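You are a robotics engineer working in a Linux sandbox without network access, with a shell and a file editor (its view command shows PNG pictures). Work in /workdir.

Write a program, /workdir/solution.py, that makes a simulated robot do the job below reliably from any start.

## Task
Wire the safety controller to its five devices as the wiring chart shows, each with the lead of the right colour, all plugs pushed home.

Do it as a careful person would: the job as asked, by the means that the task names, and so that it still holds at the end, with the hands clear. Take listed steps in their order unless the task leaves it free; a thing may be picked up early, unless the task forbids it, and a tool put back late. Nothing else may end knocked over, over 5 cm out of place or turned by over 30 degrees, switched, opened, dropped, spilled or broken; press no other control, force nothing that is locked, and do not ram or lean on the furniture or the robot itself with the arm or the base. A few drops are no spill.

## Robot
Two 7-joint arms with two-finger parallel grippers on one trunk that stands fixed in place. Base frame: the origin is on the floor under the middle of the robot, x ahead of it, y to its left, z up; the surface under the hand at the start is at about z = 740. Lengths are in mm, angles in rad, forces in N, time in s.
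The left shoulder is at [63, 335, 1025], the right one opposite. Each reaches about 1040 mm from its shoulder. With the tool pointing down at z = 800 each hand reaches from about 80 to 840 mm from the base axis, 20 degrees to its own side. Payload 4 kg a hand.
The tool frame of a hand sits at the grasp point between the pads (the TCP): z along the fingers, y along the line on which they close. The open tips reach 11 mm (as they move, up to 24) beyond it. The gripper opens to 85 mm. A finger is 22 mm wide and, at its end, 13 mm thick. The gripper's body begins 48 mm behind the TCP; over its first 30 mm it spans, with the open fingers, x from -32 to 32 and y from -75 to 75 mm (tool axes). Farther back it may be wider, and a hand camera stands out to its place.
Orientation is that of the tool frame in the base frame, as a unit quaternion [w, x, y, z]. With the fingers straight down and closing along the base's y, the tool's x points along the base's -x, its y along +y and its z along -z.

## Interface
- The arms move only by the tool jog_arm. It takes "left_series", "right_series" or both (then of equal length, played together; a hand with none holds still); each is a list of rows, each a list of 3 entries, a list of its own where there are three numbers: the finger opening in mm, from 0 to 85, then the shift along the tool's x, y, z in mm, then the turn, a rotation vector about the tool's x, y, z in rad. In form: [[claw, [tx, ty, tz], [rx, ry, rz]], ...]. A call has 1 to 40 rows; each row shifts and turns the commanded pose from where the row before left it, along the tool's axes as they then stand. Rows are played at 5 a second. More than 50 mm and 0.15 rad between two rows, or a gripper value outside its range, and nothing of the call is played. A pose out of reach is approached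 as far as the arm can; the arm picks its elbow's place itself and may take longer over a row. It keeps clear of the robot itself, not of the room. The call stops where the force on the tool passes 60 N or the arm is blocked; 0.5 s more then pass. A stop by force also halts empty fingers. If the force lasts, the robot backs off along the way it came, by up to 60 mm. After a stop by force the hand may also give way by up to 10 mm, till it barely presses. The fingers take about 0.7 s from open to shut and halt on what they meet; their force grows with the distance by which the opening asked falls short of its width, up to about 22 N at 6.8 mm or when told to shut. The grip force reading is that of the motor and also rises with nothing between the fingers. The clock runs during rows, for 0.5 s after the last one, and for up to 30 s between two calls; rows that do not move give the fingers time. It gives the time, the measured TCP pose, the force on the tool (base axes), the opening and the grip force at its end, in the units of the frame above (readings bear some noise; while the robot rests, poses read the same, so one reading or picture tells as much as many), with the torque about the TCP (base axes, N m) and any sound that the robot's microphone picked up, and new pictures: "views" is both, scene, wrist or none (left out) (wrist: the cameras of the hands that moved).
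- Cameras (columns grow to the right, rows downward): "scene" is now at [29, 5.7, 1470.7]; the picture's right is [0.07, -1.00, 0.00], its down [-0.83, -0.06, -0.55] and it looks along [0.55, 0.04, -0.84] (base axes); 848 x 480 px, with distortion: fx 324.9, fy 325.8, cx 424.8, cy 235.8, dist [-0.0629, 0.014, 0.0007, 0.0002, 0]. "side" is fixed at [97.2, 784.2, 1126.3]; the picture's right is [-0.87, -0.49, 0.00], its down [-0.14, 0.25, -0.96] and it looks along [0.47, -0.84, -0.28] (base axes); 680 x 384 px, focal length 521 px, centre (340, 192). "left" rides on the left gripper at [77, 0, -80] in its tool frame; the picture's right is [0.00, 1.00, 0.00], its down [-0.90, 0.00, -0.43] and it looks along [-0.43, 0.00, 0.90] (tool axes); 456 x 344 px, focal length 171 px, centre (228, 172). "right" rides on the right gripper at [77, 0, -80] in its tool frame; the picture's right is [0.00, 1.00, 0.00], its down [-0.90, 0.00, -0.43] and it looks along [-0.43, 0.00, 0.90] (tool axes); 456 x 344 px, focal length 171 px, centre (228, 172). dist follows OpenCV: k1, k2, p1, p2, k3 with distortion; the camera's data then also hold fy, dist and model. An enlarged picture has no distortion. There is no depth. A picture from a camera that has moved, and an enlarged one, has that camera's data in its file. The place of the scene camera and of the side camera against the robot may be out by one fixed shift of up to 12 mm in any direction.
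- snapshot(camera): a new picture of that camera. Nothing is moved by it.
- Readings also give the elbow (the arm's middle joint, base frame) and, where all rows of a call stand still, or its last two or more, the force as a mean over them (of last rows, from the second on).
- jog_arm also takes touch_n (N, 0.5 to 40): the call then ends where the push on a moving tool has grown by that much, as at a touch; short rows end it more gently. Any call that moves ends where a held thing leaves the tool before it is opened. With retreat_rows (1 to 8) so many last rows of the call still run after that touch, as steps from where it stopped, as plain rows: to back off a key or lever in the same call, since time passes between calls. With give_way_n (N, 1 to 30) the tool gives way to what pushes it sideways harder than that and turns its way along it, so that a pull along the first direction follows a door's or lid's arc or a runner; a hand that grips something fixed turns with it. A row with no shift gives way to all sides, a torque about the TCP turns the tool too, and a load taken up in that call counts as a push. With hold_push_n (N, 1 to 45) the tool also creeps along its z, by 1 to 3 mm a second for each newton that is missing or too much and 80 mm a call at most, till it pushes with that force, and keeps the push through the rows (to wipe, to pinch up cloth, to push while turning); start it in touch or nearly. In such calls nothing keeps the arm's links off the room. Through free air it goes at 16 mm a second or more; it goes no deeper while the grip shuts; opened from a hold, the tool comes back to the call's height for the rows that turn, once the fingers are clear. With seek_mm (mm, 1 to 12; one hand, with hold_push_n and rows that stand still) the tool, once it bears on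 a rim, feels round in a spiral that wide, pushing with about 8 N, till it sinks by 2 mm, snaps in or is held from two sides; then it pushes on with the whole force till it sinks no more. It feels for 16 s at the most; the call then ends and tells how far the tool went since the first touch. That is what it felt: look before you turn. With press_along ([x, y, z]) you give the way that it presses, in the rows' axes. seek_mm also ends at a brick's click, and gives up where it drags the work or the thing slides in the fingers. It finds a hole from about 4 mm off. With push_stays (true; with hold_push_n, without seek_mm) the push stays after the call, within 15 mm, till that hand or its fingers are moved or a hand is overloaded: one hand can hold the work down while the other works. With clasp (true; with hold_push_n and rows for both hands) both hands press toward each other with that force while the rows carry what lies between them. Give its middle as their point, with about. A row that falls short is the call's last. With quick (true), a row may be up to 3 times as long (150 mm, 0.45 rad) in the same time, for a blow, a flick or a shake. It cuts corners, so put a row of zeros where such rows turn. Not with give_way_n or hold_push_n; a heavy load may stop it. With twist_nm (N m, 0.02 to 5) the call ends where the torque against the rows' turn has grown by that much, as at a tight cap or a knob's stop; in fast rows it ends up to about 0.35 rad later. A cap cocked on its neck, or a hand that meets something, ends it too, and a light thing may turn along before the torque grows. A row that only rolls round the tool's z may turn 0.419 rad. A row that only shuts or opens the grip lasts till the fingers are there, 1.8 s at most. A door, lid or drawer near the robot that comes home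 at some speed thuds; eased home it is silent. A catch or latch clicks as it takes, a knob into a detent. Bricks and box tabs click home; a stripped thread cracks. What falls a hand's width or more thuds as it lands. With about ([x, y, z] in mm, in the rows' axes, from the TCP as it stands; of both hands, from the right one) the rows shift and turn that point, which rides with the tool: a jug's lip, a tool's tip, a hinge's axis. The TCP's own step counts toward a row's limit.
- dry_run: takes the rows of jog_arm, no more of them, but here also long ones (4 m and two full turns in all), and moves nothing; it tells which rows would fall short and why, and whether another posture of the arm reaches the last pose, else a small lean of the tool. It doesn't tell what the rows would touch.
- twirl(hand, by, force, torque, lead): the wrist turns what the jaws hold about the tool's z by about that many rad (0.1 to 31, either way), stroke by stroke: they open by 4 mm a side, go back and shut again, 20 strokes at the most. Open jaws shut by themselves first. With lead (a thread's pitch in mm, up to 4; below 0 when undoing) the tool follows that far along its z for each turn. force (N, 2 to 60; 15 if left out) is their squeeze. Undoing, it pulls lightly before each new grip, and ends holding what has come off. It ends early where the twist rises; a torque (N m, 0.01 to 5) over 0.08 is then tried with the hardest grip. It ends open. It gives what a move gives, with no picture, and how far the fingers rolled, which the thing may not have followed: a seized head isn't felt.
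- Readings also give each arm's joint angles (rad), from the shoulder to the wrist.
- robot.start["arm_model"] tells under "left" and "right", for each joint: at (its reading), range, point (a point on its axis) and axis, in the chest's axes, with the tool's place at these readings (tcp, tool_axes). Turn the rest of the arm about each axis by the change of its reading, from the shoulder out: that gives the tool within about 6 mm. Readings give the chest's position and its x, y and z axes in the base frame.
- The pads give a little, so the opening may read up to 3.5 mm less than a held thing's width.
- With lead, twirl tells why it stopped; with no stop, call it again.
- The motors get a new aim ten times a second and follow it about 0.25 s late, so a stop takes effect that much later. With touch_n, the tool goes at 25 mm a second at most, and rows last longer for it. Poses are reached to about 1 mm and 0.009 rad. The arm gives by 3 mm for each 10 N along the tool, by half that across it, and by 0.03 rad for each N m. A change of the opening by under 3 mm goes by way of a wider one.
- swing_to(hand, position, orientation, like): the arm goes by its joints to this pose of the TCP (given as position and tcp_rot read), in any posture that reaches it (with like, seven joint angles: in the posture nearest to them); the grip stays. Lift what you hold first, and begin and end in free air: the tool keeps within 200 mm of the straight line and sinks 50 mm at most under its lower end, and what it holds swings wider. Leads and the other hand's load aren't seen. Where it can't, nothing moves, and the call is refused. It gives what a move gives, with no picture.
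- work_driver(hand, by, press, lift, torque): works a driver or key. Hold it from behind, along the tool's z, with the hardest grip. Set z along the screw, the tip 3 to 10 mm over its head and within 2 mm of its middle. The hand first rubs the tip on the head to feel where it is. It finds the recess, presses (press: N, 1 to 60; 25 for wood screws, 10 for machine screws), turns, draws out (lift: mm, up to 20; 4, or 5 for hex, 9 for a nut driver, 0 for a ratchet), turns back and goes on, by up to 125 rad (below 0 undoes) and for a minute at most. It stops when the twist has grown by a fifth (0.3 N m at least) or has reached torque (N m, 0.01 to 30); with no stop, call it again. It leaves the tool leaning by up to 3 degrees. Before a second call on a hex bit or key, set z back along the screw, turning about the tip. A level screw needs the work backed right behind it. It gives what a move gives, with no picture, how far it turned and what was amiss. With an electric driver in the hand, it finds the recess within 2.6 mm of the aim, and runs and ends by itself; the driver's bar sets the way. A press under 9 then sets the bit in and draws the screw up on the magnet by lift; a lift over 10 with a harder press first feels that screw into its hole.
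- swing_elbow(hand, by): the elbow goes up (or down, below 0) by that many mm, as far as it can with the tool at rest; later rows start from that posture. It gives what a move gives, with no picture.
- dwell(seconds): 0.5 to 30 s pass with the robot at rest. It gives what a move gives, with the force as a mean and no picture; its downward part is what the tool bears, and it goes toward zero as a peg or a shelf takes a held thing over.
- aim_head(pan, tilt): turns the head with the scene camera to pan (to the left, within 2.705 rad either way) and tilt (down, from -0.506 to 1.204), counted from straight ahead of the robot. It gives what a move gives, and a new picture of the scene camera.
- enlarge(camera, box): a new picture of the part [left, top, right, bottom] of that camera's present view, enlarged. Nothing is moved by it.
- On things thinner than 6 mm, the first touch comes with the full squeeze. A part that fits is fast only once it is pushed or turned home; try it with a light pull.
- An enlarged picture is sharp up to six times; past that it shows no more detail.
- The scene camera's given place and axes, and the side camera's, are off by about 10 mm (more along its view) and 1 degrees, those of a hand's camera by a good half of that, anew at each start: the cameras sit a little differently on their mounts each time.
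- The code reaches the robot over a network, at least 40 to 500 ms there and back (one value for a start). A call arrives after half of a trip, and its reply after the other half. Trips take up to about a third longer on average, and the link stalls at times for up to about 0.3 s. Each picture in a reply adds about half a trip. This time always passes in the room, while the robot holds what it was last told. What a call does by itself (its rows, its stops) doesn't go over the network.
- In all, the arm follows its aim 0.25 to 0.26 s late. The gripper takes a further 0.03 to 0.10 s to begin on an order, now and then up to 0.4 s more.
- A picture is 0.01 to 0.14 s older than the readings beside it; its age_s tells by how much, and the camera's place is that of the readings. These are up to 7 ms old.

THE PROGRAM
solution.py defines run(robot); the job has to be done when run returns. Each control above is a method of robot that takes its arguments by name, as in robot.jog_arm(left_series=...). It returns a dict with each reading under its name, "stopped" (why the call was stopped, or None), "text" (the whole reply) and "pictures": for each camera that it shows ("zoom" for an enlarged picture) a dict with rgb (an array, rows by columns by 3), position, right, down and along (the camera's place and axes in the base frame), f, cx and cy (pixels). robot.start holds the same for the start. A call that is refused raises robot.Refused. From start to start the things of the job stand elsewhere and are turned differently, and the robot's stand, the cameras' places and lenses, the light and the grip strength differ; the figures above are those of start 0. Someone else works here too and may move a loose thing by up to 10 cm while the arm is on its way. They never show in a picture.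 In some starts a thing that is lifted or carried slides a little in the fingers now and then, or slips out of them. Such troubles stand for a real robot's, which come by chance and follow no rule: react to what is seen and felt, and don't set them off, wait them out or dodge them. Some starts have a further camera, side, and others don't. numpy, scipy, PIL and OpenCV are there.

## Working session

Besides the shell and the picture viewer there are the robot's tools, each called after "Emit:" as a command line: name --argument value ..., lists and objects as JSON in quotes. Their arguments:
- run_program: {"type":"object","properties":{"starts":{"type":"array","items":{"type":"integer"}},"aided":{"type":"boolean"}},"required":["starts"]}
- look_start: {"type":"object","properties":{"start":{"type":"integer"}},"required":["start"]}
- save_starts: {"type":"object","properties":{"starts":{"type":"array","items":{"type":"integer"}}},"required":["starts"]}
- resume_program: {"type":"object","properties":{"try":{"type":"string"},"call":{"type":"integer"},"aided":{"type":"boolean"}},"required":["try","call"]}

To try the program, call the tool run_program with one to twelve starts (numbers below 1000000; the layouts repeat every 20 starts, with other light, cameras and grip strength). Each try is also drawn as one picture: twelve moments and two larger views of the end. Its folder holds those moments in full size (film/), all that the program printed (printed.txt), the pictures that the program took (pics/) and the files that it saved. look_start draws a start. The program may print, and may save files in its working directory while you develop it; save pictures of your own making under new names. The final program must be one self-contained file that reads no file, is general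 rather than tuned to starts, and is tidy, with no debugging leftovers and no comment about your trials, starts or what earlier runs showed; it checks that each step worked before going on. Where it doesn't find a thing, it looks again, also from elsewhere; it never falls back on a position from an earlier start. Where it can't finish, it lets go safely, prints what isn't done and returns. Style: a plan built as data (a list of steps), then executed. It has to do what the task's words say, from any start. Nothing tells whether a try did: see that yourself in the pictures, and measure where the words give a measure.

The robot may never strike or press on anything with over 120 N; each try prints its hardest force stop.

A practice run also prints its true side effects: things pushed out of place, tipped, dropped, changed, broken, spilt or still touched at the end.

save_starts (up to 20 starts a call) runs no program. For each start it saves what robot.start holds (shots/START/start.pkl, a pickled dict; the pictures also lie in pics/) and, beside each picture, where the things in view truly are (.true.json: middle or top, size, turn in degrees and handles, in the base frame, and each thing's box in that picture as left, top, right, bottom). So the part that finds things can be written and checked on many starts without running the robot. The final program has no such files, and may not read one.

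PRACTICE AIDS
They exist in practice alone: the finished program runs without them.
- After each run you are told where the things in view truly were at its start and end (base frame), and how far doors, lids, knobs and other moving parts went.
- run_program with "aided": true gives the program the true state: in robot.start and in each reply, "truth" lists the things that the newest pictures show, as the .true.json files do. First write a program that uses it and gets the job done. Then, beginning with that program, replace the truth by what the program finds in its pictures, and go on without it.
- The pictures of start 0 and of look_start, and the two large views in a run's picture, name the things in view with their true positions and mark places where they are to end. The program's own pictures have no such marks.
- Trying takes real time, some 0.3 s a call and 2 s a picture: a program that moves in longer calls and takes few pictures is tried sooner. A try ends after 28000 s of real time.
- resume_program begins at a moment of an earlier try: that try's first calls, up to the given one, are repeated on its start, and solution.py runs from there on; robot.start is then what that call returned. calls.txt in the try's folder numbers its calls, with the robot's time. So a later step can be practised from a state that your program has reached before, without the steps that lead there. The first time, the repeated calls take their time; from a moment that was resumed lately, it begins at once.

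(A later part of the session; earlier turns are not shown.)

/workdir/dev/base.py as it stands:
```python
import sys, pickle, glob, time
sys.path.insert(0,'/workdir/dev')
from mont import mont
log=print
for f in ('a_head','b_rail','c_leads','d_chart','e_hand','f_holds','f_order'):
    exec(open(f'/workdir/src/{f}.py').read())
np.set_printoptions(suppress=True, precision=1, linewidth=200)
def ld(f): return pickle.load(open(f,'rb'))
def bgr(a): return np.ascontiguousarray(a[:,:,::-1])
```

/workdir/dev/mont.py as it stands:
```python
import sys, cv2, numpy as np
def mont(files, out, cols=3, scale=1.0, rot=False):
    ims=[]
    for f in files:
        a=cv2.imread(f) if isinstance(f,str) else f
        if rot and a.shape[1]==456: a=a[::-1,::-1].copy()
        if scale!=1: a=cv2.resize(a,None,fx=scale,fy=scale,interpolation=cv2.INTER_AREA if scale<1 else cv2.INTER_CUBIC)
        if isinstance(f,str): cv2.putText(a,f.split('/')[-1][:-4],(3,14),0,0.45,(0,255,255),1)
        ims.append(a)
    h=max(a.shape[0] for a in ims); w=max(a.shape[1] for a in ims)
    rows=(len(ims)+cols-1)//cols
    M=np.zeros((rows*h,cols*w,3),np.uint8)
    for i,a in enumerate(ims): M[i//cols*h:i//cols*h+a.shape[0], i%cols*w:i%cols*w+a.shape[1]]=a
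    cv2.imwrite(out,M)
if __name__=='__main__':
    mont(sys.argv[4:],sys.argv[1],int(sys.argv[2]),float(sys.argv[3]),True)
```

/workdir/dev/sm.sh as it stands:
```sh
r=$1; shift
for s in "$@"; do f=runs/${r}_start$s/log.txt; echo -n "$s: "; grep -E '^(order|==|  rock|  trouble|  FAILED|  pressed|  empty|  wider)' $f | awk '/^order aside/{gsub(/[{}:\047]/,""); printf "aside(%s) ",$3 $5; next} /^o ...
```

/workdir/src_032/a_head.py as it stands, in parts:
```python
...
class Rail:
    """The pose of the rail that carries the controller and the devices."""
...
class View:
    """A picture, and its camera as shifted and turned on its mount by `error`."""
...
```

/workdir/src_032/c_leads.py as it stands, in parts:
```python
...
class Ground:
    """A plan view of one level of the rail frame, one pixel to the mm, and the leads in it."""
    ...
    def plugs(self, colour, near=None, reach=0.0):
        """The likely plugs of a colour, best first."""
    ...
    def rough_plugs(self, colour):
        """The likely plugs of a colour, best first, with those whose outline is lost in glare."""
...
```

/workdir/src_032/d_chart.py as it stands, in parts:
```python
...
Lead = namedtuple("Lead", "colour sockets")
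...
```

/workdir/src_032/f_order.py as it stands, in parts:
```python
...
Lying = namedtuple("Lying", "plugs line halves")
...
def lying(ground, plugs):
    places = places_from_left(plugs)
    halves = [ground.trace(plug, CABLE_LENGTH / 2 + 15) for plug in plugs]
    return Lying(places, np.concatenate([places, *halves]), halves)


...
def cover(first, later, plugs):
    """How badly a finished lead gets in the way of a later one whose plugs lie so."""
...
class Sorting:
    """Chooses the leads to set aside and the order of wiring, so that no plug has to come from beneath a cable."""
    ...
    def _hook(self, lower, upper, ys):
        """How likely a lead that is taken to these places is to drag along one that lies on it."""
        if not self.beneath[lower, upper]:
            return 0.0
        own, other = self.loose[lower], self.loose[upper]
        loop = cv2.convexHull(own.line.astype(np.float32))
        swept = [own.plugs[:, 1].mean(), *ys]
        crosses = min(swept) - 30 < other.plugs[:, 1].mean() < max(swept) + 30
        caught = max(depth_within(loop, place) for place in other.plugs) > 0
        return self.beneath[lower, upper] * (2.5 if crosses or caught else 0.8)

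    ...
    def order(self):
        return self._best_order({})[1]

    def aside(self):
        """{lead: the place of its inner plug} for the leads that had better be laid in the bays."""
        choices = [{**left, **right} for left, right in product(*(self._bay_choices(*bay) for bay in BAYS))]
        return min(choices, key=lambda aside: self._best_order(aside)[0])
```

Emit:
run_program --starts '[226,246,266,286,306,326,346,366,215,235,220,212]'

```text
start 226: the program ran to its end; ended at 1694 s after 703 calls; force stops 0; side effects: none; picture: runs/036_start226/film.png
truly, at the start (base frame, mm): red lead middle [489.0, 92.0, 744.0]; red plug middle [586.0, 174.0, 748.0], turned -70.0 degrees; red plug middle [617.0, 122.0, 748.0], turned -60.0 degrees; yellow lead middle [518.0, -95.0, 743.0]; yellow plug middle [643.0, -60.0, 748.0], turned -88.0 degrees; yellow plug middle [645.0, -120.0, 748.0], turned -88.0 degrees; green lead middle [361.0, -305.0, 740.0]; green plug middle [486.0, -291.0, 748.0], turned -98.0 degrees; green plug middle [485.0, -350.0, 748.0], turned -97.0 degrees; blue lead middle [459.0, 51.0, 743.0]; blue plug middle [589.0, 50.0, 748.0], turned -102.0 degrees; blue plug middle [575.0, -7.0, 748.0], turned -104.0 degrees; white lead middle [397.0, -225.0, 743.0]; white plug middle [519.0, -174.0, 748.0], turned -80.0 degrees; white plug middle [523.0, -233.0, 748.0], turned -84.0 degrees
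truly, at the end (base frame, mm): red lead middle [574.0, 17.0, 765.0]; red plug middle [677.0, 85.0, 790.0], turned -89.0 degrees; red plug middle [677.0, 2.0, 790.0], turned -90.0 degrees; yellow lead middle [570.0, 50.0, 761.0]; yellow plug middle [677.0, 165.0, 790.0], turned -90.0 degrees; yellow plug middle [676.0, -34.0, 791.0], turned -89.0 degrees; green lead middle [577.0, -192.0, 760.0]; green plug middle [677.0, -70.0, 790.0], turned -90.0 degrees; green plug middle [677.0, -305.0, 791.0], turned -90.0 degrees; blue lead middle [590.0, -108.0, 763.0]; blue plug middle [676.0, -106.0, 790.0], turned -90.0 degrees; blue plug middle [677.0, -224.0, 790.0], turned -92.0 degrees; white lead middle [630.0, -273.0, 778.0]; white plug middle [677.0, -384.0, 790.0], turned 150.0 degrees; white plug middle [676.0, -143.0, 790.0], turned 93.0 degrees
Setback with the yellow lead: something is in the way at the socket.
Setback with the green lead: a finger landed on something.
Setback with the green lead: a finger landed on something.
Setback with the green lead: a finger landed on something.
Setback with the green lead: a finger landed on something.
Setback with the green lead: a finger landed on something.
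Setback with the green lead: a finger landed on something.
Setback with the green lead: a finger landed on something.
Setback with the green lead: a finger landed on something.
Could not plug the green lead into its device this time: the plug could not be brought there.
Setback with the white lead: the fingers closed to 18.9 mm.
Setback with the white lead: the lead caught on something.
All five leads are wired and their plugs are home.

start 246: the program ran to its end; ended at 1018 s after 378 calls; force stops 0; side effects: none; picture: runs/036_start246/film.png
truly, at the start (base frame, mm): red lead middle [489.0, 92.0, 744.0]; red plug middle [586.0, 174.0, 748.0], turned -70.0 degrees; red plug middle [617.0, 122.0, 748.0], turned -60.0 degrees; yellow lead middle [518.0, -95.0, 743.0]; yellow plug middle [643.0, -60.0, 748.0], turned -88.0 degrees; yellow plug middle [645.0, -120.0, 748.0], turned -88.0 degrees; green lead middle [361.0, -305.0, 740.0]; green plug middle [486.0, -291.0, 748.0], turned -98.0 degrees; green plug middle [485.0, -350.0, 748.0], turned -97.0 degrees; blue lead middle [459.0, 51.0, 743.0]; blue plug middle [589.0, 50.0, 748.0], turned -102.0 degrees; blue plug middle [575.0, -7.0, 748.0], turned -104.0 degrees; white lead middle [397.0, -225.0, 743.0]; white plug middle [519.0, -174.0, 748.0], turned -80.0 degrees; white plug middle [523.0, -233.0, 748.0], turned -84.0 degrees
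truly, at the end (base frame, mm): red lead middle [569.0, 12.0, 763.0]; red plug middle [677.0, 85.0, 790.0], turned -89.0 degrees; red plug middle [677.0, 2.0, 790.0], turned -90.0 degrees; yellow lead middle [590.0, 22.0, 772.0]; yellow plug middle [677.0, 165.0, 791.0], turned -90.0 degrees; yellow plug middle [677.0, -34.0, 791.0], turned 27.0 degrees; green lead middle [584.0, -208.0, 774.0]; green plug middle [677.0, -70.0, 790.0], turned -161.0 degrees; green plug middle [677.0, -305.0, 791.0], turned -90.0 degrees; blue lead middle [572.0, -120.0, 767.0]; blue plug middle [677.0, -105.0, 789.0], turned -91.0 degrees; blue plug middle [677.0, -224.0, 790.0], turned -91.0 degrees; white lead middle [594.0, -252.0, 793.0]; white plug middle [677.0, -142.0, 790.0], turned 90.0 degrees; white plug middle [677.0, -385.0, 791.0], turned 90.0 degrees
All five leads are wired and their plugs are home.

start 266: the program ran to its end; ended at 2707 s after 992 calls; force stops 0; side effects: none; picture: runs/036_start266/film.png
truly, at the start (base frame, mm): red lead middle [489.0, 92.0, 744.0]; red plug middle [586.0, 174.0, 748.0], turned -70.0 degrees; red plug middle [617.0, 122.0, 748.0], turned -60.0 degrees; yellow lead middle [518.0, -95.0, 743.0]; yellow plug middle [643.0, -60.0, 748.0], turned -88.0 degrees; yellow plug middle [645.0, -120.0, 748.0], turned -88.0 degrees; green lead middle [361.0, -305.0, 740.0]; green plug middle [486.0, -291.0, 748.0], turned -98.0 degrees; green plug middle [485.0, -350.0, 748.0], turned -97.0 degrees; blue lead middle [459.0, 51.0, 743.0]; blue plug middle [589.0, 50.0, 748.0], turned -102.0 degrees; blue plug middle [575.0, -7.0, 748.0], turned -104.0 degrees; white lead middle [397.0, -225.0, 743.0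]; white plug middle [519.0, -174.0, 748.0], turned -80.0 degrees; white plug middle [523.0, -233.0, 748.0], turned -84.0 degrees
truly, at the end (base frame, mm): red lead middle [569.0, 15.0, 766.0]; red plug middle [677.0, 85.0, 790.0], turned -90.0 degrees; red plug middle [677.0, 2.0, 790.0], turned -90.0 degrees; yellow lead middle [568.0, 49.0, 763.0]; yellow plug middle [677.0, 165.0, 790.0], turned -90.0 degrees; yellow plug middle [676.0, -34.0, 791.0], turned -90.0 degrees; green lead middle [567.0, -182.0, 765.0]; green plug middle [677.0, -71.0, 790.0], turned -88.0 degrees; green plug middle [677.0, -304.0, 790.0], turned -93.0 degrees; blue lead middle [586.0, -109.0, 764.0]; blue plug middle [676.0, -105.0, 789.0], turned -91.0 degrees; blue plug middle [677.0, -224.0, 790.0], turned -91.0 degrees; white lead middle [552.0, -157.0, 755.0]; white plug middle [664.0, -146.0, 748.0], turned 102.0 degrees; white plug middle [676.0, -142.0, 789.0], turned 91.0 degrees
Setback with the green lead: a finger landed on something.
Setback with the green lead: the plug slipped out of the fingers.
Setback with the green lead: the plug did not snap in.
Setback with the green lead: the fingers closed to 31.5 mm.
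Setback with the white lead: the lead caught on something.
Could not plug the white lead into its device this time: no loose white plug is in sight.
Setback with the white lead: the lead caught on something.
Could not plug the white lead into its device this time: no loose white plug is in sight.
Setback with the white lead: the lead caught on something.
Could not plug the white lead into its device this time: the plug could not be brought there.
Could not plug the white lead into its device this time: no loose white plug is in sight.
Not done: plug the white lead into its device.

start 286: the program ran to its end; ended at 1128 s after 429 calls; force stops 0; side effects: none; picture: runs/036_start286/film.png
truly, at the start (base frame, mm): red lead middle [489.0, 92.0, 744.0]; red plug middle [586.0, 174.0, 748.0], turned -70.0 degrees; red plug middle [617.0, 122.0, 748.0], turned -60.0 degrees; yellow lead middle [518.0, -95.0, 743.0]; yellow plug middle [643.0, -60.0, 748.0], turned -88.0 degrees; yellow plug middle [645.0, -120.0, 748.0], turned -88.0 degrees; green lead middle [361.0, -305.0, 740.0]; green plug middle [486.0, -291.0, 748.0], turned -98.0 degrees; green plug middle [485.0, -350.0, 748.0], turned -97.0 degrees; blue lead middle [459.0, 51.0, 743.0]; blue plug middle [589.0, 50.0, 748.0], turned -102.0 degrees; blue plug middle [575.0, -7.0, 748.0], turned -104.0 degrees; white lead middle [397.0, -225.0, 743.0]; white plug middle [519.0, -174.0, 748.0], turned -80.0 degrees; white plug middle [523.0, -233.0, 748.0], turned -84.0 degrees
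truly, at the end (base frame, mm): red lead middle [570.0, 14.0, 769.0]; red plug middle [677.0, 85.0, 790.0], turned -90.0 degrees; red plug middle [676.0, 3.0, 790.0], turned -92.0 degrees; yellow lead middle [566.0, 55.0, 765.0]; yellow plug middle [677.0, 165.0, 790.0], turned -90.0 degrees; yellow plug middle [677.0, -34.0, 791.0], turned -89.0 degrees; green lead middle [575.0, -192.0, 773.0]; green plug middle [677.0, -305.0, 791.0], turned 15.0 degrees; green plug middle [677.0, -70.0, 791.0], turned -90.0 degrees; blue lead middle [570.0, -121.0, 768.0]; blue plug middle [677.0, -106.0, 789.0], turned -90.0 degrees; blue plug middle [677.0, -224.0, 790.0], turned -91.0 degrees; white lead middle [572.0, -262.0, 769.0]; white plug middle [677.0, -142.0, 790.0], turned -90.0 degrees; white plug middle [677.0, -385.0, 789.0], turned 0.0 degrees
Setback with the green lead: the lead caught on something.
All five leads are wired and their plugs are home.

start 306: the program ran to its end; ended at 1266 s after 506 calls; force stops 0; side effects: none; picture: runs/036_start306/film.png
truly, at the start (base frame, mm): red lead middle [489.0, 92.0, 744.0]; red plug middle [586.0, 174.0, 748.0], turned -70.0 degrees; red plug middle [617.0, 122.0, 748.0], turned -60.0 degrees; yellow lead middle [518.0, -95.0, 743.0]; yellow plug middle [643.0, -60.0, 748.0], turned -88.0 degrees; yellow plug middle [645.0, -120.0, 748.0], turned -88.0 degrees; green lead middle [361.0, -305.0, 740.0]; green plug middle [486.0, -291.0, 748.0], turned -98.0 degrees; green plug middle [485.0, -350.0, 748.0], turned -97.0 degrees; blue lead middle [459.0, 51.0, 743.0]; blue plug middle [589.0, 50.0, 748.0], turned -102.0 degrees; blue plug middle [575.0, -7.0, 748.0], turned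 -104.0 degrees; white lead middle [397.0, -225.0, 743.0]; white plug middle [519.0, -174.0, 748.0], turned -80.0 degrees; white plug middle [523.0, -233.0, 748.0], turned -84.0 degrees
truly, at the end (base frame, mm): red lead middle [572.0, 13.0, 764.0]; red plug middle [677.0, 85.0, 790.0], turned -89.0 degrees; red plug middle [677.0, 2.0, 790.0], turned -90.0 degrees; yellow lead middle [569.0, 48.0, 762.0]; yellow plug middle [677.0, 165.0, 790.0], turned -90.0 degrees; yellow plug middle [677.0, -34.0, 791.0], turned -90.0 degrees; green lead middle [589.0, -214.0, 771.0]; green plug middle [677.0, -70.0, 790.0], turned -90.0 degrees; green plug middle [677.0, -304.0, 789.0], turned -91.0 degrees; blue lead middle [589.0, -110.0, 763.0]; blue plug middle [676.0, -106.0, 789.0], turned -89.0 degrees; blue plug middle [677.0, -224.0, 790.0], turned -91.0 degrees; white lead middle [612.0, -253.0, 787.0]; white plug middle [677.0, -384.0, 791.0], turned 88.0 degrees; white plug middle [677.0, -143.0, 790.0], turned 92.0 degrees
Setback with the yellow lead: something is in the way at the socket.
Setback with the green lead: the plug slipped out of the fingers.
Setback with the white lead: the fingers closed to 0.0 mm.
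Setback with the white lead: the fingers closed to 0.0 mm.
Setback with the white lead: a finger landed on something.
All five leads are wired and their plugs are home.

start 326: the program ran to its end; ended at 1161 s after 441 calls; force stops 0; side effects: none; picture: runs/036_start326/film.png
truly, at the start (base frame, mm): red lead middle [489.0, 92.0, 744.0]; red plug middle [586.0, 174.0, 748.0], turned -70.0 degrees; red plug middle [617.0, 122.0, 748.0], turned -60.0 degrees; yellow lead middle [518.0, -95.0, 743.0]; yellow plug middle [643.0, -60.0, 748.0], turned -88.0 degrees; yellow plug middle [645.0, -120.0, 748.0], turned -88.0 degrees; green lead middle [361.0, -305.0, 740.0]; green plug middle [486.0, -291.0, 748.0], turned -98.0 degrees; green plug middle [485.0, -350.0, 748.0], turned -97.0 degrees; blue lead middle [459.0, 51.0, 743.0]; blue plug middle [589.0, 50.0, 748.0], turned -102.0 degrees; blue plug middle [575.0, -7.0, 748.0], turned -104.0 degrees; white lead middle [397.0, -225.0, 743.0]; white plug middle [519.0, -174.0, 748.0], turned -80.0 degrees; white plug middle [523.0, -233.0, 748.0], turned -84.0 degrees; wiring chart middle [859.0, -98.0, 913.0], turned -90.0 degrees
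truly, at the end (base frame, mm): red lead middle [567.0, 15.0, 766.0]; red plug middle [677.0, 85.0, 790.0], turned -90.0 degrees; red plug middle [677.0, 2.0, 790.0], turned -90.0 degrees; yellow lead middle [582.0, 28.0, 769.0]; yellow plug middle [677.0, 165.0, 790.0], turned -90.0 degrees; yellow plug middle [677.0, -34.0, 791.0], turned 11.0 degrees; green lead middle [571.0, -199.0, 770.0]; green plug middle [677.0, -70.0, 791.0], turned -90.0 degrees; green plug middle [677.0, -305.0, 791.0], turned -90.0 degrees; blue lead middle [573.0, -117.0, 768.0]; blue plug middle [677.0, -105.0, 789.0], turned -91.0 degrees; blue plug middle [677.0, -224.0, 790.0], turned -91.0 degrees; white lead middle [579.0, -241.0, 767.0]; white plug middle [677.0, -142.0, 790.0], turned -135.0 degrees; white plug middle [677.0, -384.0, 790.0], turned 146.0 degrees
Setback with the white lead: the fingers closed to 2.8 mm.
Setback with the white lead: a finger landed on something.
All five leads are wired and their plugs are home.

start 346: the program ran to its end; ended at 1853 s after 723 calls; force stops 0; side effects: none; picture: runs/036_start346/film.png
truly, at the start (base frame, mm): red lead middle [489.0, 92.0, 744.0]; red plug middle [586.0, 174.0, 748.0], turned -70.0 degrees; red plug middle [617.0, 122.0, 748.0], turned -60.0 degrees; yellow lead middle [518.0, -95.0, 743.0]; yellow plug middle [643.0, -60.0, 748.0], turned -88.0 degrees; yellow plug middle [645.0, -120.0, 748.0], turned -88.0 degrees; green lead middle [361.0, -305.0, 740.0]; green plug middle [486.0, -291.0, 748.0], turned -98.0 degrees; green plug middle [485.0, -350.0, 748.0], turned -97.0 degrees; blue lead middle [459.0, 51.0, 743.0]; blue plug middle [589.0, 50.0, 748.0], turned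 -102.0 degrees; blue plug middle [575.0, -7.0, 748.0], turned -104.0 degrees; white lead middle [397.0, -225.0, 743.0]; white plug middle [519.0, -174.0, 748.0], turned -80.0 degrees; white plug middle [523.0, -233.0, 748.0], turned -84.0 degrees
truly, at the end (base frame, mm): red lead middle [568.0, 14.0, 768.0]; red plug middle [677.0, 85.0, 790.0], turned -89.0 degrees; red plug middle [677.0, 3.0, 791.0], turned -92.0 degrees; yellow lead middle [564.0, 57.0, 765.0]; yellow plug middle [677.0, 165.0, 790.0], turned -90.0 degrees; yellow plug middle [677.0, -33.0, 790.0], turned -91.0 degrees; green lead middle [568.0, -189.0, 767.0]; green plug middle [677.0, -70.0, 790.0], turned -89.0 degrees; green plug middle [677.0, -305.0, 791.0], turned -90.0 degrees; blue lead middle [579.0, -119.0, 769.0]; blue plug middle [676.0, -106.0, 789.0], turned -89.0 degrees; blue plug middle [677.0, -224.0, 790.0], turned -92.0 degrees; white lead middle [596.0, -261.0, 776.0]; white plug middle [677.0, -142.0, 790.0], turned 90.0 degrees; white plug middle [677.0, -384.0, 790.0], turned 89.0 degrees
Setback with the yellow lead: the fingers closed to 0.1 mm.
Setback with the yellow lead: the fingers closed to 0.3 mm.
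Setback with the green lead: a finger landed on something.
Setback with the green lead: a finger landed on something.
Setback with the green lead: a finger landed on something.
Setback with the green lead: the fingers closed to 0.9 mm.
Setback with the green lead: a finger landed on something.
Setback with the green lead: a finger landed on something.
Setback with the green lead: a finger landed on something.
Could not plug the green lead into its device this time: the plug could not be brought there.
Setback with the white lead: a finger landed on something.
Setback with the white lead: a finger landed on something.
Setback with the white lead: a finger landed on something.
Setback with the white lead: a finger landed on something.
Setback with the white lead: a finger landed on something.
All five leads are wired and their plugs are home.

start 366: the program ran to its end; ended at 1286 s after 472 calls; force stops 0; side effects: none; picture: runs/036_start366/film.png
truly, at the start (base frame, mm): red lead middle [489.0, 92.0, 744.0]; red plug middle [586.0, 174.0, 748.0], turned -70.0 degrees; red plug middle [617.0, 122.0, 748.0], turned -60.0 degrees; yellow lead middle [518.0, -95.0, 743.0]; yellow plug middle [643.0, -60.0, 748.0], turned -88.0 degrees; yellow plug middle [645.0, -120.0, 748.0], turned -88.0 degrees; green lead middle [361.0, -305.0, 740.0]; green plug middle [486.0, -291.0, 748.0], turned -98.0 degrees; green plug middle [485.0, -350.0, 748.0], turned -97.0 degrees; blue lead middle [459.0, 51.0, 743.0]; blue plug middle [589.0, 50.0, 748.0], turned -102.0 degrees; blue plug middle [575.0, -7.0, 748.0], turned -104.0 degrees; white lead middle [397.0, -225.0, 743.0]; white plug middle [519.0, -174.0, 748.0], turned -80.0 degrees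; white plug middle [523.0, -233.0, 748.0], turned -84.0 degrees
truly, at the end (base frame, mm): red lead middle [569.0, 17.0, 764.0]; red plug middle [677.0, 85.0, 790.0], turned -90.0 degrees; red plug middle [677.0, 2.0, 790.0], turned -90.0 degrees; yellow lead middle [587.0, 24.0, 772.0]; yellow plug middle [677.0, 165.0, 790.0], turned -90.0 degrees; yellow plug middle [677.0, -34.0, 791.0], turned -90.0 degrees; green lead middle [593.0, -207.0, 776.0]; green plug middle [677.0, -70.0, 790.0], turned -89.0 degrees; green plug middle [677.0, -304.0, 789.0], turned -91.0 degrees; blue lead middle [575.0, -115.0, 768.0]; blue plug middle [677.0, -105.0, 790.0], turned -92.0 degrees; blue plug middle [677.0, -224.0, 790.0], turned -91.0 degrees; white lead middle [619.0, -252.0, 789.0]; white plug middle [677.0, -385.0, 790.0], turned 90.0 degrees; white plug middle [677.0, -142.0, 790.0], turned 82.0 degrees
Setback with the white lead: the fingers closed to 0.1 mm.
Setback with the white lead: the fingers closed to 0.0 mm.
All five leads are wired and their plugs are home.

start 215: the program ran to its end; ended at 864 s after 324 calls; force stops 0; side effects: none; picture: runs/036_start215/film.png
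truly, at the start (base frame, mm): red lead middle [438.0, 325.0, 743.0]; red plug middle [562.0, 365.0, 748.0], turned -85.0 degrees; red plug middle [567.0, 305.0, 748.0], turned -85.0 degrees; yellow lead middle [401.0, 68.0, 744.0]; yellow plug middle [535.0, 72.0, 748.0], turned -97.0 degrees; yellow plug middle [515.0, 18.0, 748.0], turned -99.0 degrees; green lead middle [323.0, -153.0, 742.0]; green plug middle [453.0, -149.0, 748.0], turned -102.0 degrees; green plug middle [440.0, -208.0, 748.0], turned -102.0 degrees; blue lead middle [408.0, 84.0, 744.0]; blue plug middle [490.0, 185.0, 748.0], turned -56.0 degrees; blue plug middle [526.0, 137.0, 748.0], turned -52.0 degrees; white lead middle [362.0, -25.0, 743.0]; white plug middle [492.0, -23.0, 748.0], turned -103.0 degrees; white plug middle [479.0, -81.0, 748.0], turned -103.0 degrees
truly, at the end (base frame, mm): red lead middle [504.0, 191.0, 767.0]; red plug middle [627.0, 235.0, 791.0], turned -90.0 degrees; red plug middle [627.0, 152.0, 790.0], turned -90.0 degrees; yellow lead middle [512.0, 215.0, 766.0]; yellow plug middle [627.0, 315.0, 790.0], turned -90.0 degrees; yellow plug middle [627.0, 116.0, 790.0], turned -90.0 degrees; green lead middle [516.0, -36.0, 770.0]; green plug middle [627.0, 80.0, 790.0], turned -90.0 degrees; green plug middle [627.0, -155.0, 790.0], turned -90.0 degrees; blue lead middle [505.0, -18.0, 765.0]; blue plug middle [627.0, 44.0, 791.0], turned -90.0 degrees; blue plug middle [627.0, -75.0, 790.0], turned -90.0 degrees; white lead middle [518.0, -112.0, 770.0]; white plug middle [627.0, 8.0, 790.0], turned -90.0 degrees; white plug middle [627.0, -235.0, 791.0], turned -90.0 degrees
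Setback with the blue lead: a finger landed on something.
All five leads are wired and their plugs are home.

start 235: the program ran to its end; ended at 928 s after 326 calls; force stops 0; side effects: none; picture: runs/036_start235/film.png
truly, at the start (base frame, mm): red lead middle [438.0, 325.0, 743.0]; red plug middle [562.0, 365.0, 748.0], turned -85.0 degrees; red plug middle [567.0, 305.0, 748.0], turned -85.0 degrees; yellow lead middle [401.0, 68.0, 744.0]; yellow plug middle [535.0, 72.0, 748.0], turned -97.0 degrees; yellow plug middle [515.0, 18.0, 748.0], turned -99.0 degrees; green lead middle [323.0, -153.0, 742.0]; green plug middle [453.0, -149.0, 748.0], turned -102.0 degrees; green plug middle [440.0, -208.0, 748.0], turned -102.0 degrees; blue lead middle [408.0, 84.0, 744.0]; blue plug middle [490.0, 185.0, 748.0], turned -56.0 degrees; blue plug middle [526.0, 137.0, 748.0], turned -52.0 degrees; white lead middle [362.0, -25.0, 743.0]; white plug middle [492.0, -23.0, 748.0], turned -103.0 degrees; white plug middle [479.0, -81.0, 748.0], turned -103.0 degrees; wiring chart middle [806.0, 40.0, 913.0], turned -90.0 degrees
truly, at the end (base frame, mm): red lead middle [504.0, 192.0, 767.0]; red plug middle [627.0, 235.0, 791.0], turned -90.0 degrees; red plug middle [627.0, 152.0, 791.0], turned -91.0 degrees; yellow lead middle [512.0, 216.0, 764.0]; yellow plug middle [627.0, 315.0, 790.0], turned -90.0 degrees; yellow plug middle [627.0, 117.0, 789.0], turned -91.0 degrees; green lead middle [517.0, -36.0, 770.0]; green plug middle [627.0, 80.0, 791.0], turned -90.0 degrees; green plug middle [627.0, -155.0, 791.0], turned -90.0 degrees; blue lead middle [506.0, -17.0, 765.0]; blue plug middle [627.0, 44.0, 791.0], turned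 -90.0 degrees; blue plug middle [627.0, -75.0, 790.0], turned -90.0 degrees; white lead middle [518.0, -112.0, 770.0]; white plug middle [627.0, 8.0, 791.0], turned -90.0 degrees; white plug middle [627.0, -235.0, 791.0], turned -90.0 degrees
Setback with the blue lead: a finger landed on something.
All five leads are wired and their plugs are home.

start 220: the program ran to its end; ended at 898 s after 325 calls; force stops 0; side effects: none; picture: runs/036_start220/film.png
truly, at the start (base frame, mm): red lead middle [451.0, 255.0, 743.0]; red plug middle [540.0, 349.0, 748.0], turned -57.0 degrees; red plug middle [574.0, 299.0, 748.0], turned -55.0 degrees; yellow lead middle [420.0, 104.0, 743.0]; yellow plug middle [544.0, 140.0, 748.0], turned -87.0 degrees; yellow plug middle [547.0, 80.0, 748.0], turned -87.0 degrees; green lead middle [405.0, -91.0, 744.0]; green plug middle [525.0, -140.0, 748.0], turned -125.0 degrees; green plug middle [491.0, -189.0, 748.0], turned -124.0 degrees; blue lead middle [408.0, 240.0, 745.0]; blue plug middle [539.0, 241.0, 748.0], turned -98.0 degrees; blue plug middle [524.0, 184.0, 748.0], turned -101.0 degrees; white lead middle [357.0, -65.0, 745.0]; white plug middle [465.0, 20.0, 748.0], turned -64.0 degrees; white plug middle [477.0, -43.0, 748.0], turned -65.0 degrees; wiring chart middle [806.0, 90.0, 913.0], turned -90.0 degrees
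truly, at the end (base frame, mm): red lead middle [504.0, 246.0, 766.0]; red plug middle [627.0, 285.0, 791.0], turned -90.0 degrees; red plug middle [627.0, 202.0, 791.0], turned -90.0 degrees; yellow lead middle [511.0, 266.0, 770.0]; yellow plug middle [627.0, 365.0, 791.0], turned -90.0 degrees; yellow plug middle [627.0, 166.0, 791.0], turned -90.0 degrees; green lead middle [526.0, 1.0, 773.0]; green plug middle [627.0, 130.0, 791.0], turned -89.0 degrees; green plug middle [627.0, -105.0, 790.0], turned -90.0 degrees; blue lead middle [506.0, 33.0, 764.0]; blue plug middle [626.0, 94.0, 790.0], turned -90.0 degrees; blue plug middle [627.0, -25.0, 790.0], turned -90.0 degrees; white lead middle [540.0, -49.0, 783.0]; white plug middle [627.0, 58.0, 790.0], turned -125.0 degrees; white plug middle [626.0, -185.0, 791.0], turned -91.0 degrees
Setback with the green lead: the fingers closed to 0.0 mm.
All five leads are wired and their plugs are home.

start 212: the program ran to its end; ended at 883 s after 286 calls; force stops 0; side effects: none; picture: runs/036_start212/film.png
truly, at the start (base frame, mm): red lead middle [514.0, 354.0, 743.0]; red plug middle [643.0, 337.0, 748.0], turned -111.0 degrees; red plug middle [622.0, 281.0, 748.0], turned -111.0 degrees; yellow lead middle [489.0, 104.0, 745.0]; yellow plug middle [618.0, 89.0, 748.0], turned -111.0 degrees; yellow plug middle [597.0, 33.0, 748.0], turned -110.0 degrees; green lead middle [470.0, -179.0, 743.0]; green plug middle [600.0, -173.0, 748.0], turned -101.0 degrees; green plug middle [589.0, -232.0, 748.0], turned -101.0 degrees; blue lead middle [455.0, 131.0, 743.0]; blue plug middle [570.0, 194.0, 748.0], turned -77.0 degrees; blue plug middle [583.0, 135.0, 748.0], turned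 -78.0 degrees; white lead middle [418.0, -43.0, 743.0]; white plug middle [522.0, 35.0, 748.0], turned -67.0 degrees; white plug middle [546.0, -20.0, 748.0], turned -66.0 degrees
truly, at the end (base frame, mm): red lead middle [554.0, 193.0, 765.0]; red plug middle [677.0, 235.0, 791.0], turned -90.0 degrees; red plug middle [677.0, 152.0, 790.0], turned -90.0 degrees; yellow lead middle [563.0, 202.0, 769.0]; yellow plug middle [677.0, 315.0, 790.0], turned -90.0 degrees; yellow plug middle [677.0, 116.0, 791.0], turned -90.0 degrees; green lead middle [568.0, -36.0, 765.0]; green plug middle [677.0, 80.0, 790.0], turned -90.0 degrees; green plug middle [677.0, -155.0, 791.0], turned -90.0 degrees; blue lead middle [582.0, 40.0, 770.0]; blue plug middle [677.0, 45.0, 790.0], turned -91.0 degrees; blue plug middle [677.0, -74.0, 790.0], turned -91.0 degrees; white lead middle [569.0, -111.0, 766.0]; white plug middle [677.0, 8.0, 790.0], turned -90.0 degrees; white plug middle [677.0, -235.0, 791.0], turned -90.0 degrees
All five leads are wired and their plugs are home.
```

```bash
cd /workdir; cp -r src src_036; bash dev/sm.sh 036 226 246 266 286 306 326 346 366 | cut -c1-520; grep -E '^(==|order)' runs/036_start266/log.txt | sed -e 's/array//g; s/np.float64//g' -e 's/[][(),]//g' | tr -s ' ' | head -24; ls runs/036_start266/*.pkl | grep over | head -20 | tr '\n' ' '; cat dev/ov.py
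```

```text
226: aside(white) wa wa~ wa | b7 b5 r2~ r2~ r2 r1 y0~ y0 y3~ y3~ y3~ y3~ y3 [is_in] y3~ [wider [-0.1 0.2 3.8]] y3 Rg4~ g4 g8~ [wider [-0.3 0.5 15.1]] [finger_landed] g8~ [wider [ 0.2 0.7] [finger_landed] g8 [wider [0.2 0.4 6.] [finger_landed] g8~ [wider [0. 0.8 3.4]] g8~ [wider [-0.9 0.5 15.] [finger_landed] g8 [wider [0.6 0.3 6.4]] [finger_landed] g8~ [wider [ 0.2 0.5] [finger_landed] g8~ [wider [ 0.2 0.1] [finger_landed] g8 [wider [ 0.6 -0.7] [finger_landed] [FAILED plug the green] w6~ w6 Rw9 [wider [ 0.5 0.7] [f
246: aside(white) wa wa | b7 b5 r2~ r2~ r2 r1 y0~ y0 y3~ y3~ y3 g4~ g4 g8 w6~ w6 w9 |   gaps 0.5 0.0 0.5 0.0 0.5 1.0 -1.0 -0.5 -0.5 -1.5 10 snap 
266: aside(white) wa wa | b7 b5 r2~ r2~ r2 r1 y0~ y0 y3~ y3~ y3~ y3 g4~ g4~ g4 [wider [-0.5 -0.1 6.5]] [finger_landed] g4~ g4 g8~ g8 [plug_slipped] g8 RRRRRRRRRR[plug_did] g8 [wider [ 0.9 -0.1] [fingers_closed] g8~ g8~ g8 w6 w9~ [wider [0.9 0.4 6.8]] [lead_caught] [FAILED plug the white] | w9~ [wider [ 0.9 -0.3] [lead_caught] [FAILED plug the white] | w9~ w9~ w9~ w9~ w9~ w9~ w9~ [wider [0.8 1.2 5.6]] [lead_caught] w9~ w9~ [FAILED plug the white] | w9~ w9~ [FAILED plug the white] |   gaps 0.0 0.5 -0.5 0.0 0.0 0.5 0.
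286: aside(white) wa wa | w6 w9 b7 b5 r2~ r2~ r2 r1 y0~ y0~ y0 y3~ y3~ y3~ y3~ y3 RRg4~ [wider [ 0.3 -0.2] [lead_caught] g4 g8 |   gaps 0.0 0.0 0.0 0.0 0.0 1.0 0.0 -1.0 0.0 -0.5 10 snap 1 thud 
306: aside(white) wa wa~ wa | b7 b5 r2~ r2~ r2 r1 y0~ y0 y3~ y3 [is_in] y3~ [wider [ 0.3 -0.2] y3 [wider [ 0. 0.] RRRg4~ g4 [plug_slipped] g4 g8~ g8 w6~ [wider [ 0.2 -0.9] [fingers_closed] w6~ [wider [0.8 0.1 6.1]] [fingers_closed] w6~ [wider [ 0.3 0.] [finger_landed] w6~ w6 RRw9 |   gaps -1.0 -0.5 -1.5 -1.0 -0.5 0.5 -0.5 -1.0 0.0 -2.5 10 snap 
326: aside(white) wa wa~ wa | b7 b5 r2~ r2~ r2 r1 y0~ y0 y3~ y3~ y3 w6 [fingers_closed] w6 [wider [-0.3 -0.8 10.1]] [finger_landed] w6~ w6 w9~ w9 g4~ g4 g8 |   gaps 0.0 0.5 0.5 -0.5 0.5 1.0 -1.5 -0.5 0.0 -1.5 10 snap 
346: aside(white) wa wa | b7 b5 r2~ r2~ r2 r1 y0~ y0 y3~ [wider [ 1.5 -0.7] [fingers_closed] y3~ [fingers_closed] y3~ y3 RRRg4~ g4 g8~ [wider [-1.2 -0.8 15.1]] [finger_landed] g8 [wider [-0.5 -0.6 5.3]] [finger_landed] g8~ [wider [ 0.2 -0.6] [finger_landed] g8~ [wider [-0.2 0.4 6.7]] [fingers_closed] g8~ [wider [-0.2 0.9 14.9]] [finger_landed] g8~ [wider [ 0. -0.2] g8~ [wider [-0.1 1.1 15.] [finger_landed] g8~ [wider [ 1.3 1.] [finger_landed] g8~ [FAILED plug the green] w6~ [wider [-1.1 -0.1 8.6]] [finger_landed] w
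366: aside(white) wa wa~ wa | b7 b5 r2~ r2~ r2 r1 y0~ y0 y3~ y3 g4~ g4 g8~ g8~ g8~ g8 w6~ [wider [0.3 0.1 3.8]] [fingers_closed] w6~ [wider [ 0.9 -0.1] w6~ [wider [ 0.9 -0.8] [fingers_closed] w6~ w6 w9 RRR|   gaps 0.0 0.5 -0.5 0.0 0.5 0.0 -1.5 -0.5 0.0 -1.0 10 snap 
order aside {'white': -395}
== white None -169. -164. 0.10 Carry r 0.1 plug 1.5 h160 
== white None -146. -161. 0.93 Carry r 1.1 plug 1.5 h160 
order 'b7' 'b5' 'r2' 'r1' 'y0' 'y3' 'g4' 'g8' 'w6' 'w9'
== blue 7 -117. 63. -0.24 Carry r 0.0 plug 1.5 h120 
== blue 5 -86. 139. 0.64 Carry r 0.2 plug 6.5 h160 
== red 2 -78. 179. 1.25 Shift l 3.9 cable43 0.5 -30. -20. '0.00'
== red 2 -108. 158. 1.27 Shift l 6.4 cable42 0.5 0. -70. '0.00'
== red 2 -108. 87. 1.35 Carry l 0.1 plug 1.5 h120 
== red 1 -138. 160. 0.97 Carry l 0.0 plug 1.5 h160 
== yellow 0 -49. 10. 0.05 Shift l 10.7 cable43 0.5 -20. -10. '-0.05'
== yellow 0 -68. -1. -0.01 Carry l 0.1 plug 1.5 h90 via309 
== yellow 3 -42. -57. -0.52 Shift l 31.4 cable42 0.5 -10. -30. '0.26'
== yellow 3 -58. -82. -0.59 Shift l 12.9 cable42 0.5 -20. 30. '0.00'
== yellow 3 -75. -56. -0.84 Shift l 17.0 cable42 0.5 -50. 40. '0.00'
== yellow 3 -103. -10. -0.70 Carry r 1.9 plug 6.5 h90 
== green 4 -150. -398. -0.46 Shift r 9.0 cable72 0.5 30. 50. '0.46'
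== green 4 -127. -356. -0.71 Shift r 10.3 cable82 0.5 -80. 50. '0.00'
== green 4 -202. -303. -0.63 Carry r 12.7 plug 6.5 h120 
== green 4 -166. -302. -0.56 Shift r 14.2 nose 1.5 30. 90. '0.00'
== green 4 -141. -214. -0.26 Carry r 0.0 plug 1.5 h120 
== green 8 -171. -233. -1.27 Shift l 8.2 cable72 0.5 20. 10. '0.64'
== green 8 -128. -209. -1.00 Carry r 0.0 plug 6.5 h160 
== green 8 -104. -226. -1.10 Carry r 0.0 plug 1.5 h160 
runs/036_start266/over001.pkl runs/036_start266/over002.pkl runs/036_start266/over005.pkl runs/036_start266/over007.pkl runs/036_start266/over008.pkl runs/036_start266/over010.pkl runs/036_start266/over012.pkl runs/036_start266/over016.pkl runs/036_start266/over018.pkl runs/036_start266/over021.pkl runs/036_start266/over026.pkl runs/036_start266/over030.pkl runs/036_start266/over033.pkl runs/036_start266/over036.pkl runs/036_start266/over038.pkl runs/036_start266/over040.pkl runs/036_start266/over044.pkl runs/036_start266/over046.pkl runs/036_start266/over049.pkl runs/036_start266/over067.pkl exec(open('/workdir/dev/base.py').read())
def ortho(r,f,step=1.8):
    s=ld(f'runs/{r}/survey.pkl'); rail=Rail(s['pose']); d=ld(f)
    xs=np.arange(45,-360,-step); ys=np.arange(430,-530,-step)
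    Y,X=np.meshgrid(ys,xs); G=rail.point(X,Y,-42.)
    vs=[View(p,s['errors'][0]) for p in d['pics']]
    im=bgr(np.where((Y>-30)[...,None],vs[0].sample(G),vs[-1].sample(G)))
    cv2.putText(im,r[4:]+' '+f[-6:-4],(3,im.shape[0]-5),0,0.5,(0,255,255),1)
    return im
if __name__=='__main__':
    ims=[]
    for r in sys.argv[1:]:
        r,*sel=r.split(':')
        fs=sorted(glob.glob(f'runs/{r}/over*.pkl'))
        if sel: fs=[fs[int(i)] for i in sel[0].split(',')]
        ims+=[ortho(r,f) for f in fs]
    mont(ims,"v/b.png",3)
```

```bash
cd /workdir && python dev/ov.py 036_start266:0,2,3,7,8,11,12,13,17 036_start246:2,3,11 && python -c "
import cv2; print(cv2.imread('/workdir/v/b.png').shape)"
```

```text
(900, 1602, 3)
```

View /workdir/v/b.png

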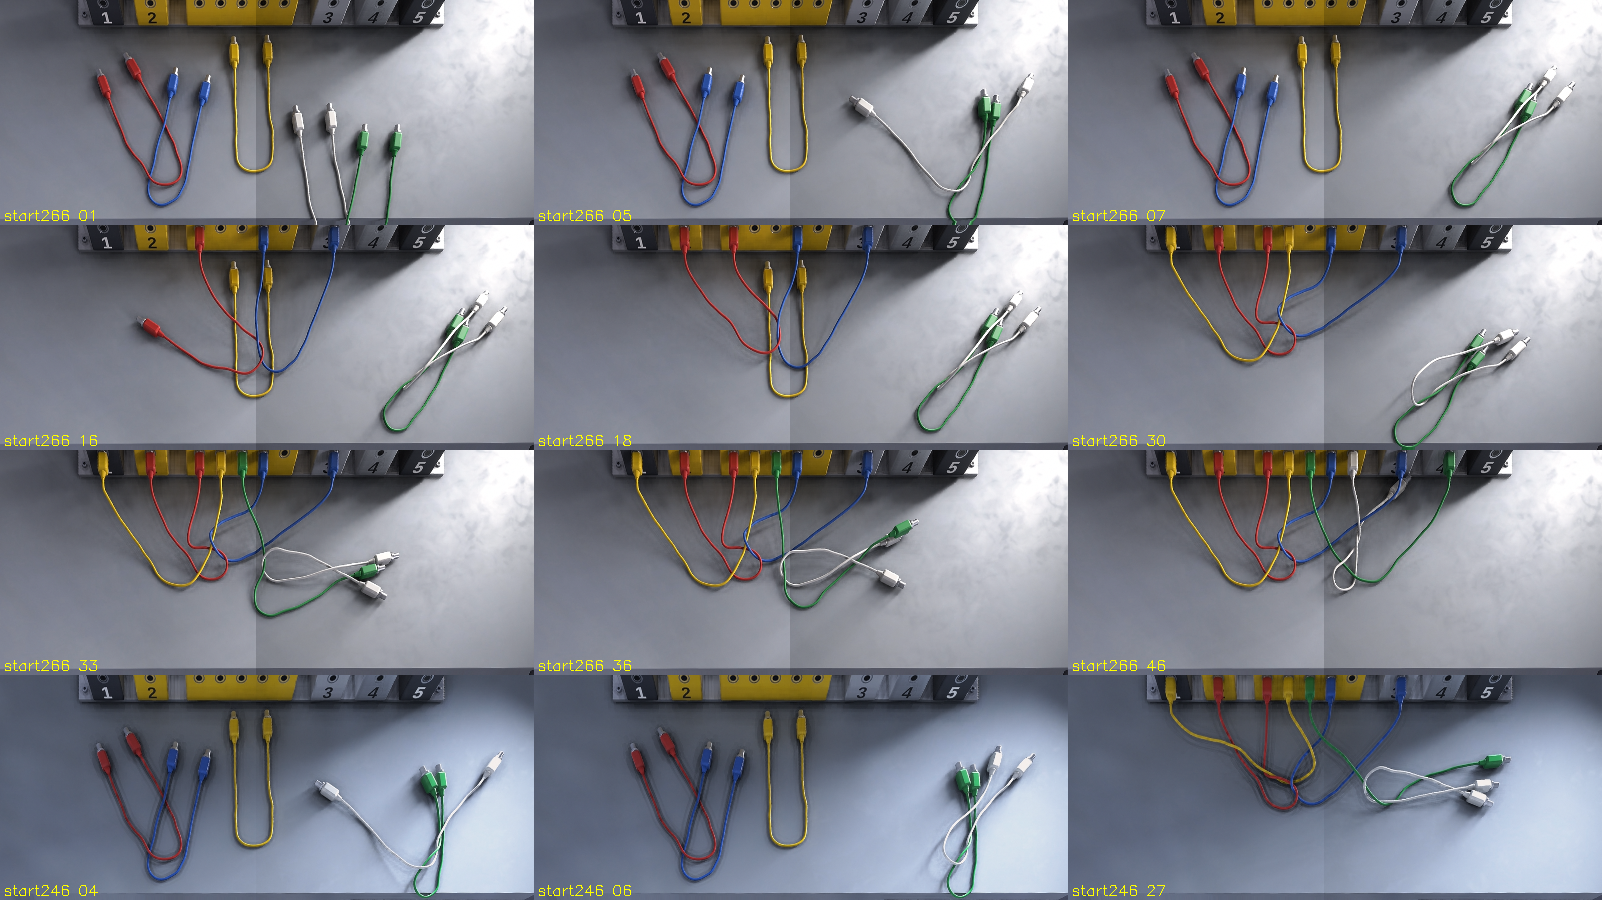

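```bash
cd /workdir && cat dev/base.py; cat > dev/t51.py <<'E'
exec(open('/workdir/dev/base.py').read())
import re
LEADS=[Lead("red",(1,2)),Lead("yellow",(0,3)),Lead("green",(4,8)),Lead("blue",(5,7)),Lead("white",(6,9))]
def states(r):
    last=None; out=[]
    for l in open(f'runs/{r}/log.txt'):
        m=re.search(r'kept (over\d+)',l)
        if m: last=m.group(1)
        if l.startswith('order'): out.append((last,l.strip()))
    return out
def table(r,f):
    s=ld(f'runs/{r}/survey.pkl'); rail=Rail(s['pose']); d=ld(f'runs/{r}/{f}.pkl')
    return Ground([View(p,s['errors'][0]) for p in d['pics']],rail,(-345,10),(-530,450))
if __name__=='__main__':
  for r in sys.argv[1:]:
    f,l=states(r)[1]; t=table(r,f)
    loose={lead:lying(t,t.rough_plugs(lead.colour)[:2]) for lead in LEADS}
    S=Sorting(LEADS,loose,t)
    g,w=LEADS[2],LEADS[4]
    print(r,f,''.join(x.colour[0] for x in S.order()),'g',loose[g].plugs.round().tolist(),'w',loose[w].plugs.round().tolist())
    print('    ',{a.colour[0]+'<'+b.colour[0]:round(float(v),2) for (a,b),v in S.beneath.items() if v},'cover gw %.2f wg %.2f'%(cover(g,w,loose[w].plugs),cover(w,g,loose[g].plugs)),[len(h) for h in loose[g].halves+loose[w].halves])
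E
python dev/t51.py 036_start{226,246,266,286,306,326,346,366}; ls -d runs/*start*{06,26,46,66,86,t6} | tr '\n' ' '
```

```text
import sys, pickle, glob, time
sys.path.insert(0,'/workdir/dev')
from mont import mont
log=print
for f in ('a_head','b_rail','c_leads','d_chart','e_hand','f_holds','f_order'):
    exec(open(f'/workdir/src/{f}.py').read())
np.set_printoptions(suppress=True, precision=1, linewidth=200)
def ld(f): return pickle.load(open(f,'rb'))
def bgr(a): return np.ascontiguousarray(a[:,:,::-1])
036_start226 over007 brygw g [[-119.0, -377.0], [-138.0, -388.0]] w [[-203.0, -388.0], [-151.0, -437.0]]
     {'r<b': 1.0, 'r<w': 0.2, 'g<w': 1.0, 'b<r': 0.09, 'w<g': 1.0} cover gw 0.00 wg 0.91 [48, 48, 48, 19]
036_start246 over006 brygw g [[-140.0, -339.0], [-145.0, -358.0]] w [[-117.0, -403.0], [-114.0, -454.0]]
     {'r<b': 1.0, 'g<w': 1.0, 'b<r': 0.09, 'w<g': 0.2} cover gw 0.00 wg 0.96 [39, 35, 48, 40]
036_start266 over007 brygw g [[-125.0, -393.0], [-152.0, -398.0]] w [[-84.0, -441.0], [-131.0, -457.0]]
     {'r<b': 1.0, 'g<w': 1.0, 'b<r': 0.09, 'w<g': 0.24} cover gw 0.00 wg 0.76 [48, 18, 48, 31]
036_start286 over006 wbryg g [[-170.0, -388.0], [-137.0, -400.0]] w [[-72.0, -131.0], [-116.0, -475.0]]
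     {'r<b': 1.0, 'g<w': 1.0, 'b<r': 0.09, 'w<g': 0.17} cover gw 0.60 wg 0.92 [48, 48, 48, 31]
036_start306 over007 brygw g [[-129.0, -385.0], [-150.0, -397.0]] w [[-89.0, -426.0], [-129.0, -456.0]]
     {'r<b': 1.0, 'g<w': 1.0, 'b<r': 0.09, 'w<g': 0.19} cover gw 0.00 wg 0.78 [48, 48, 48, 48]
036_start326 over007 brywg g [[-148.0, -348.0], [-150.0, -420.0]] w [[-174.0, -377.0], [-133.0, -450.0]]
     {'r<b': 1.0, 'g<w': 1.0, 'b<r': 0.09, 'w<g': 0.23} cover gw 0.00 wg 0.81 [48, 48, 48, 48]
036_start346 over006 brygw g [[-126.0, -363.0], [-145.0, -381.0]] w [[-185.0, -325.0], [-126.0, -465.0]]
     {'r<b': 1.0, 'g<w': 1.0, 'b<r': 0.09, 'w<g': 1.0} cover gw 0.00 wg 0.86 [48, 48, 33, 6]
036_start366 over007 brygw g [[-116.0, -368.0], [-140.0, -379.0]] w [[-86.0, -387.0], [-124.0, -454.0]]
     {'r<b': 1.0, 'g<w': 1.0, 'b<r': 0.09} cover gw 0.00 wg 0.91 [21, 48, 31, 30]
runs/011_start26 runs/014_start46 runs/022_start66 runs/024_start86 runs/025_start66 runs/027_start106 runs/028_start126 runs/028_start146 runs/030_start166 runs/032_start206 runs/033_start206 runs/036_start226 runs/036_start246 runs/036_start266 runs/036_start286 runs/036_start306 runs/036_start326 runs/036_start346 runs/036_start366 ls: cannot access 'runs/*start*t6': No such file or directory
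```

```bash
cd /workdir && cat > dev/t52.py <<'E'
exec(open('/workdir/dev/t51.py').read().split("if __name__")[0])
import os
cache='dev/sortcache.pkl'
C=ld(cache) if os.path.exists(cache) else {}
runs=[os.path.basename(r) for p in ('027','028','030','031','036') for r in sorted(glob.glob(f'runs/{p}_start*'))]
for r in runs:
    for i,(f,l) in enumerate(states(r)[:2]):
        if (r,i) in C: continue
        t=table(r,f)
        loose={lead:lying(t,t.rough_plugs(lead.colour)[:2]) for lead in LEADS}
        S=Sorting(LEADS,loose,t)
        C[r,i]=({tuple(k):tuple(v) for k,v in loose.items()},{(tuple(a),tuple(b)):v for (a,b),v in S.beneath.items()})
pickle.dump(C,open(cache,'wb'))
def make(key):
    S=Sorting.__new__(Sorting); S.leads=LEADS
    S.loose={Lead(*k):Lying(*v) for k,v in C[key][0].items()}; S.beneath={(Lead(*a),Lead(*b)):v for (a,b),v in C[key][1].items()}
    return S
src=open('src/f_order.py').read()
def decide(variant):
    exec(variant,globals())
    return {key:(''.join(f'{l.colour[0]}' for l in make(key).aside()) or '-') if key[1]==0 else ''.join(l.colour[0] for l in make(key).order()) for key in C}
if __name__=='__main__':
    res=[decide(src.replace('else 0.8)',f'else {v})')) for v in (0.8,1.0,1.2,1.5)]
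    for lay in range(20):
        for r in runs:
            if int(r.split('start')[1])%20==lay:
                row=[f"{d[r,0]}/{d[r,1]}" for d in res]
                if len(set(row))>1: print(lay,r,row)
E
time python dev/t52.py
```

```text
Traceback (most recent call last):
  File "/workdir/dev/t52.py", line 23, in <module>
    res=[decide(src.replace('else 0.8)',f'else {v})')) for v in (0.8,1.0,1.2,1.5)]
         ~~~~~~^^^^^^^^^^^^^^^^^^^^^^^^^^^^^^^^^^^^^^^
  File "/workdir/dev/t52.py", line 21, in decide
    return {key:(''.join(f'{l.colour[0]}' for l in make(key).aside()) or '-') if key[1]==0 else ''.join(l.colour[0] for l in make(key).order()) for key in C}
                                                   ~~~~~~~~~~~~~~~^^
  File "<string>", line 150, in aside
  File "<string>", line 150, in <lambda>
  File "<string>", line 139, in _best_order
  File "<string>", line 139, in <genexpr>
  File "<string>", line 139, in <genexpr>
  File "<string>", line 102, in _hook
KeyError: (Lead(colour='green', sockets=(4, 8)), Lead(colour='green', sockets=(4, 8)))

real	4m39.119s
user	4m30.996s
sys	0m1.458s
```

```bash
cd /workdir && python - <<'E'
s=open('dev/t52.py').read()
s=s.replace("S.loose={Lead(*k):Lying(*v) for k,v in C[key][0].items()}","S.loose={l:Lying(*C[key][0][tuple(l)]) for l in LEADS}")
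open('dev/t52.py','w').write(s)
E
time python dev/t52.py
```

```text
6 028_start146 ['w/brygw', 'w/brywg', 'w/brywg', 'w/brywg']
6 030_start166 ['w/brygw', 'w/brygw', 'w/brygw', 'w/brywg']
6 036_start246 ['w/brygw', 'w/brygw', 'w/brygw', 'w/brywg']
6 036_start266 ['w/brygw', 'w/brygw', 'w/brygw', 'w/brywg']
6 036_start306 ['w/brygw', 'w/brygw', 'w/brygw', 'w/brywg']
6 036_start366 ['w/brygw', 'w/brywg', 'w/brywg', 'w/brywg']
16 028_start136 ['w/brygw', 'w/brygw', 'w/brygw', 'r/brygw']
16 030_start156 ['w/brygw', 'w/brygw', 'w/brygw', 'r/brygw']
19 028_start139 ['w/brygw', 'w/brygw', 'w/brygw', 'rw/brygw']
real	0m10.647s
user	0m9.408s
sys	0m0.226s
```

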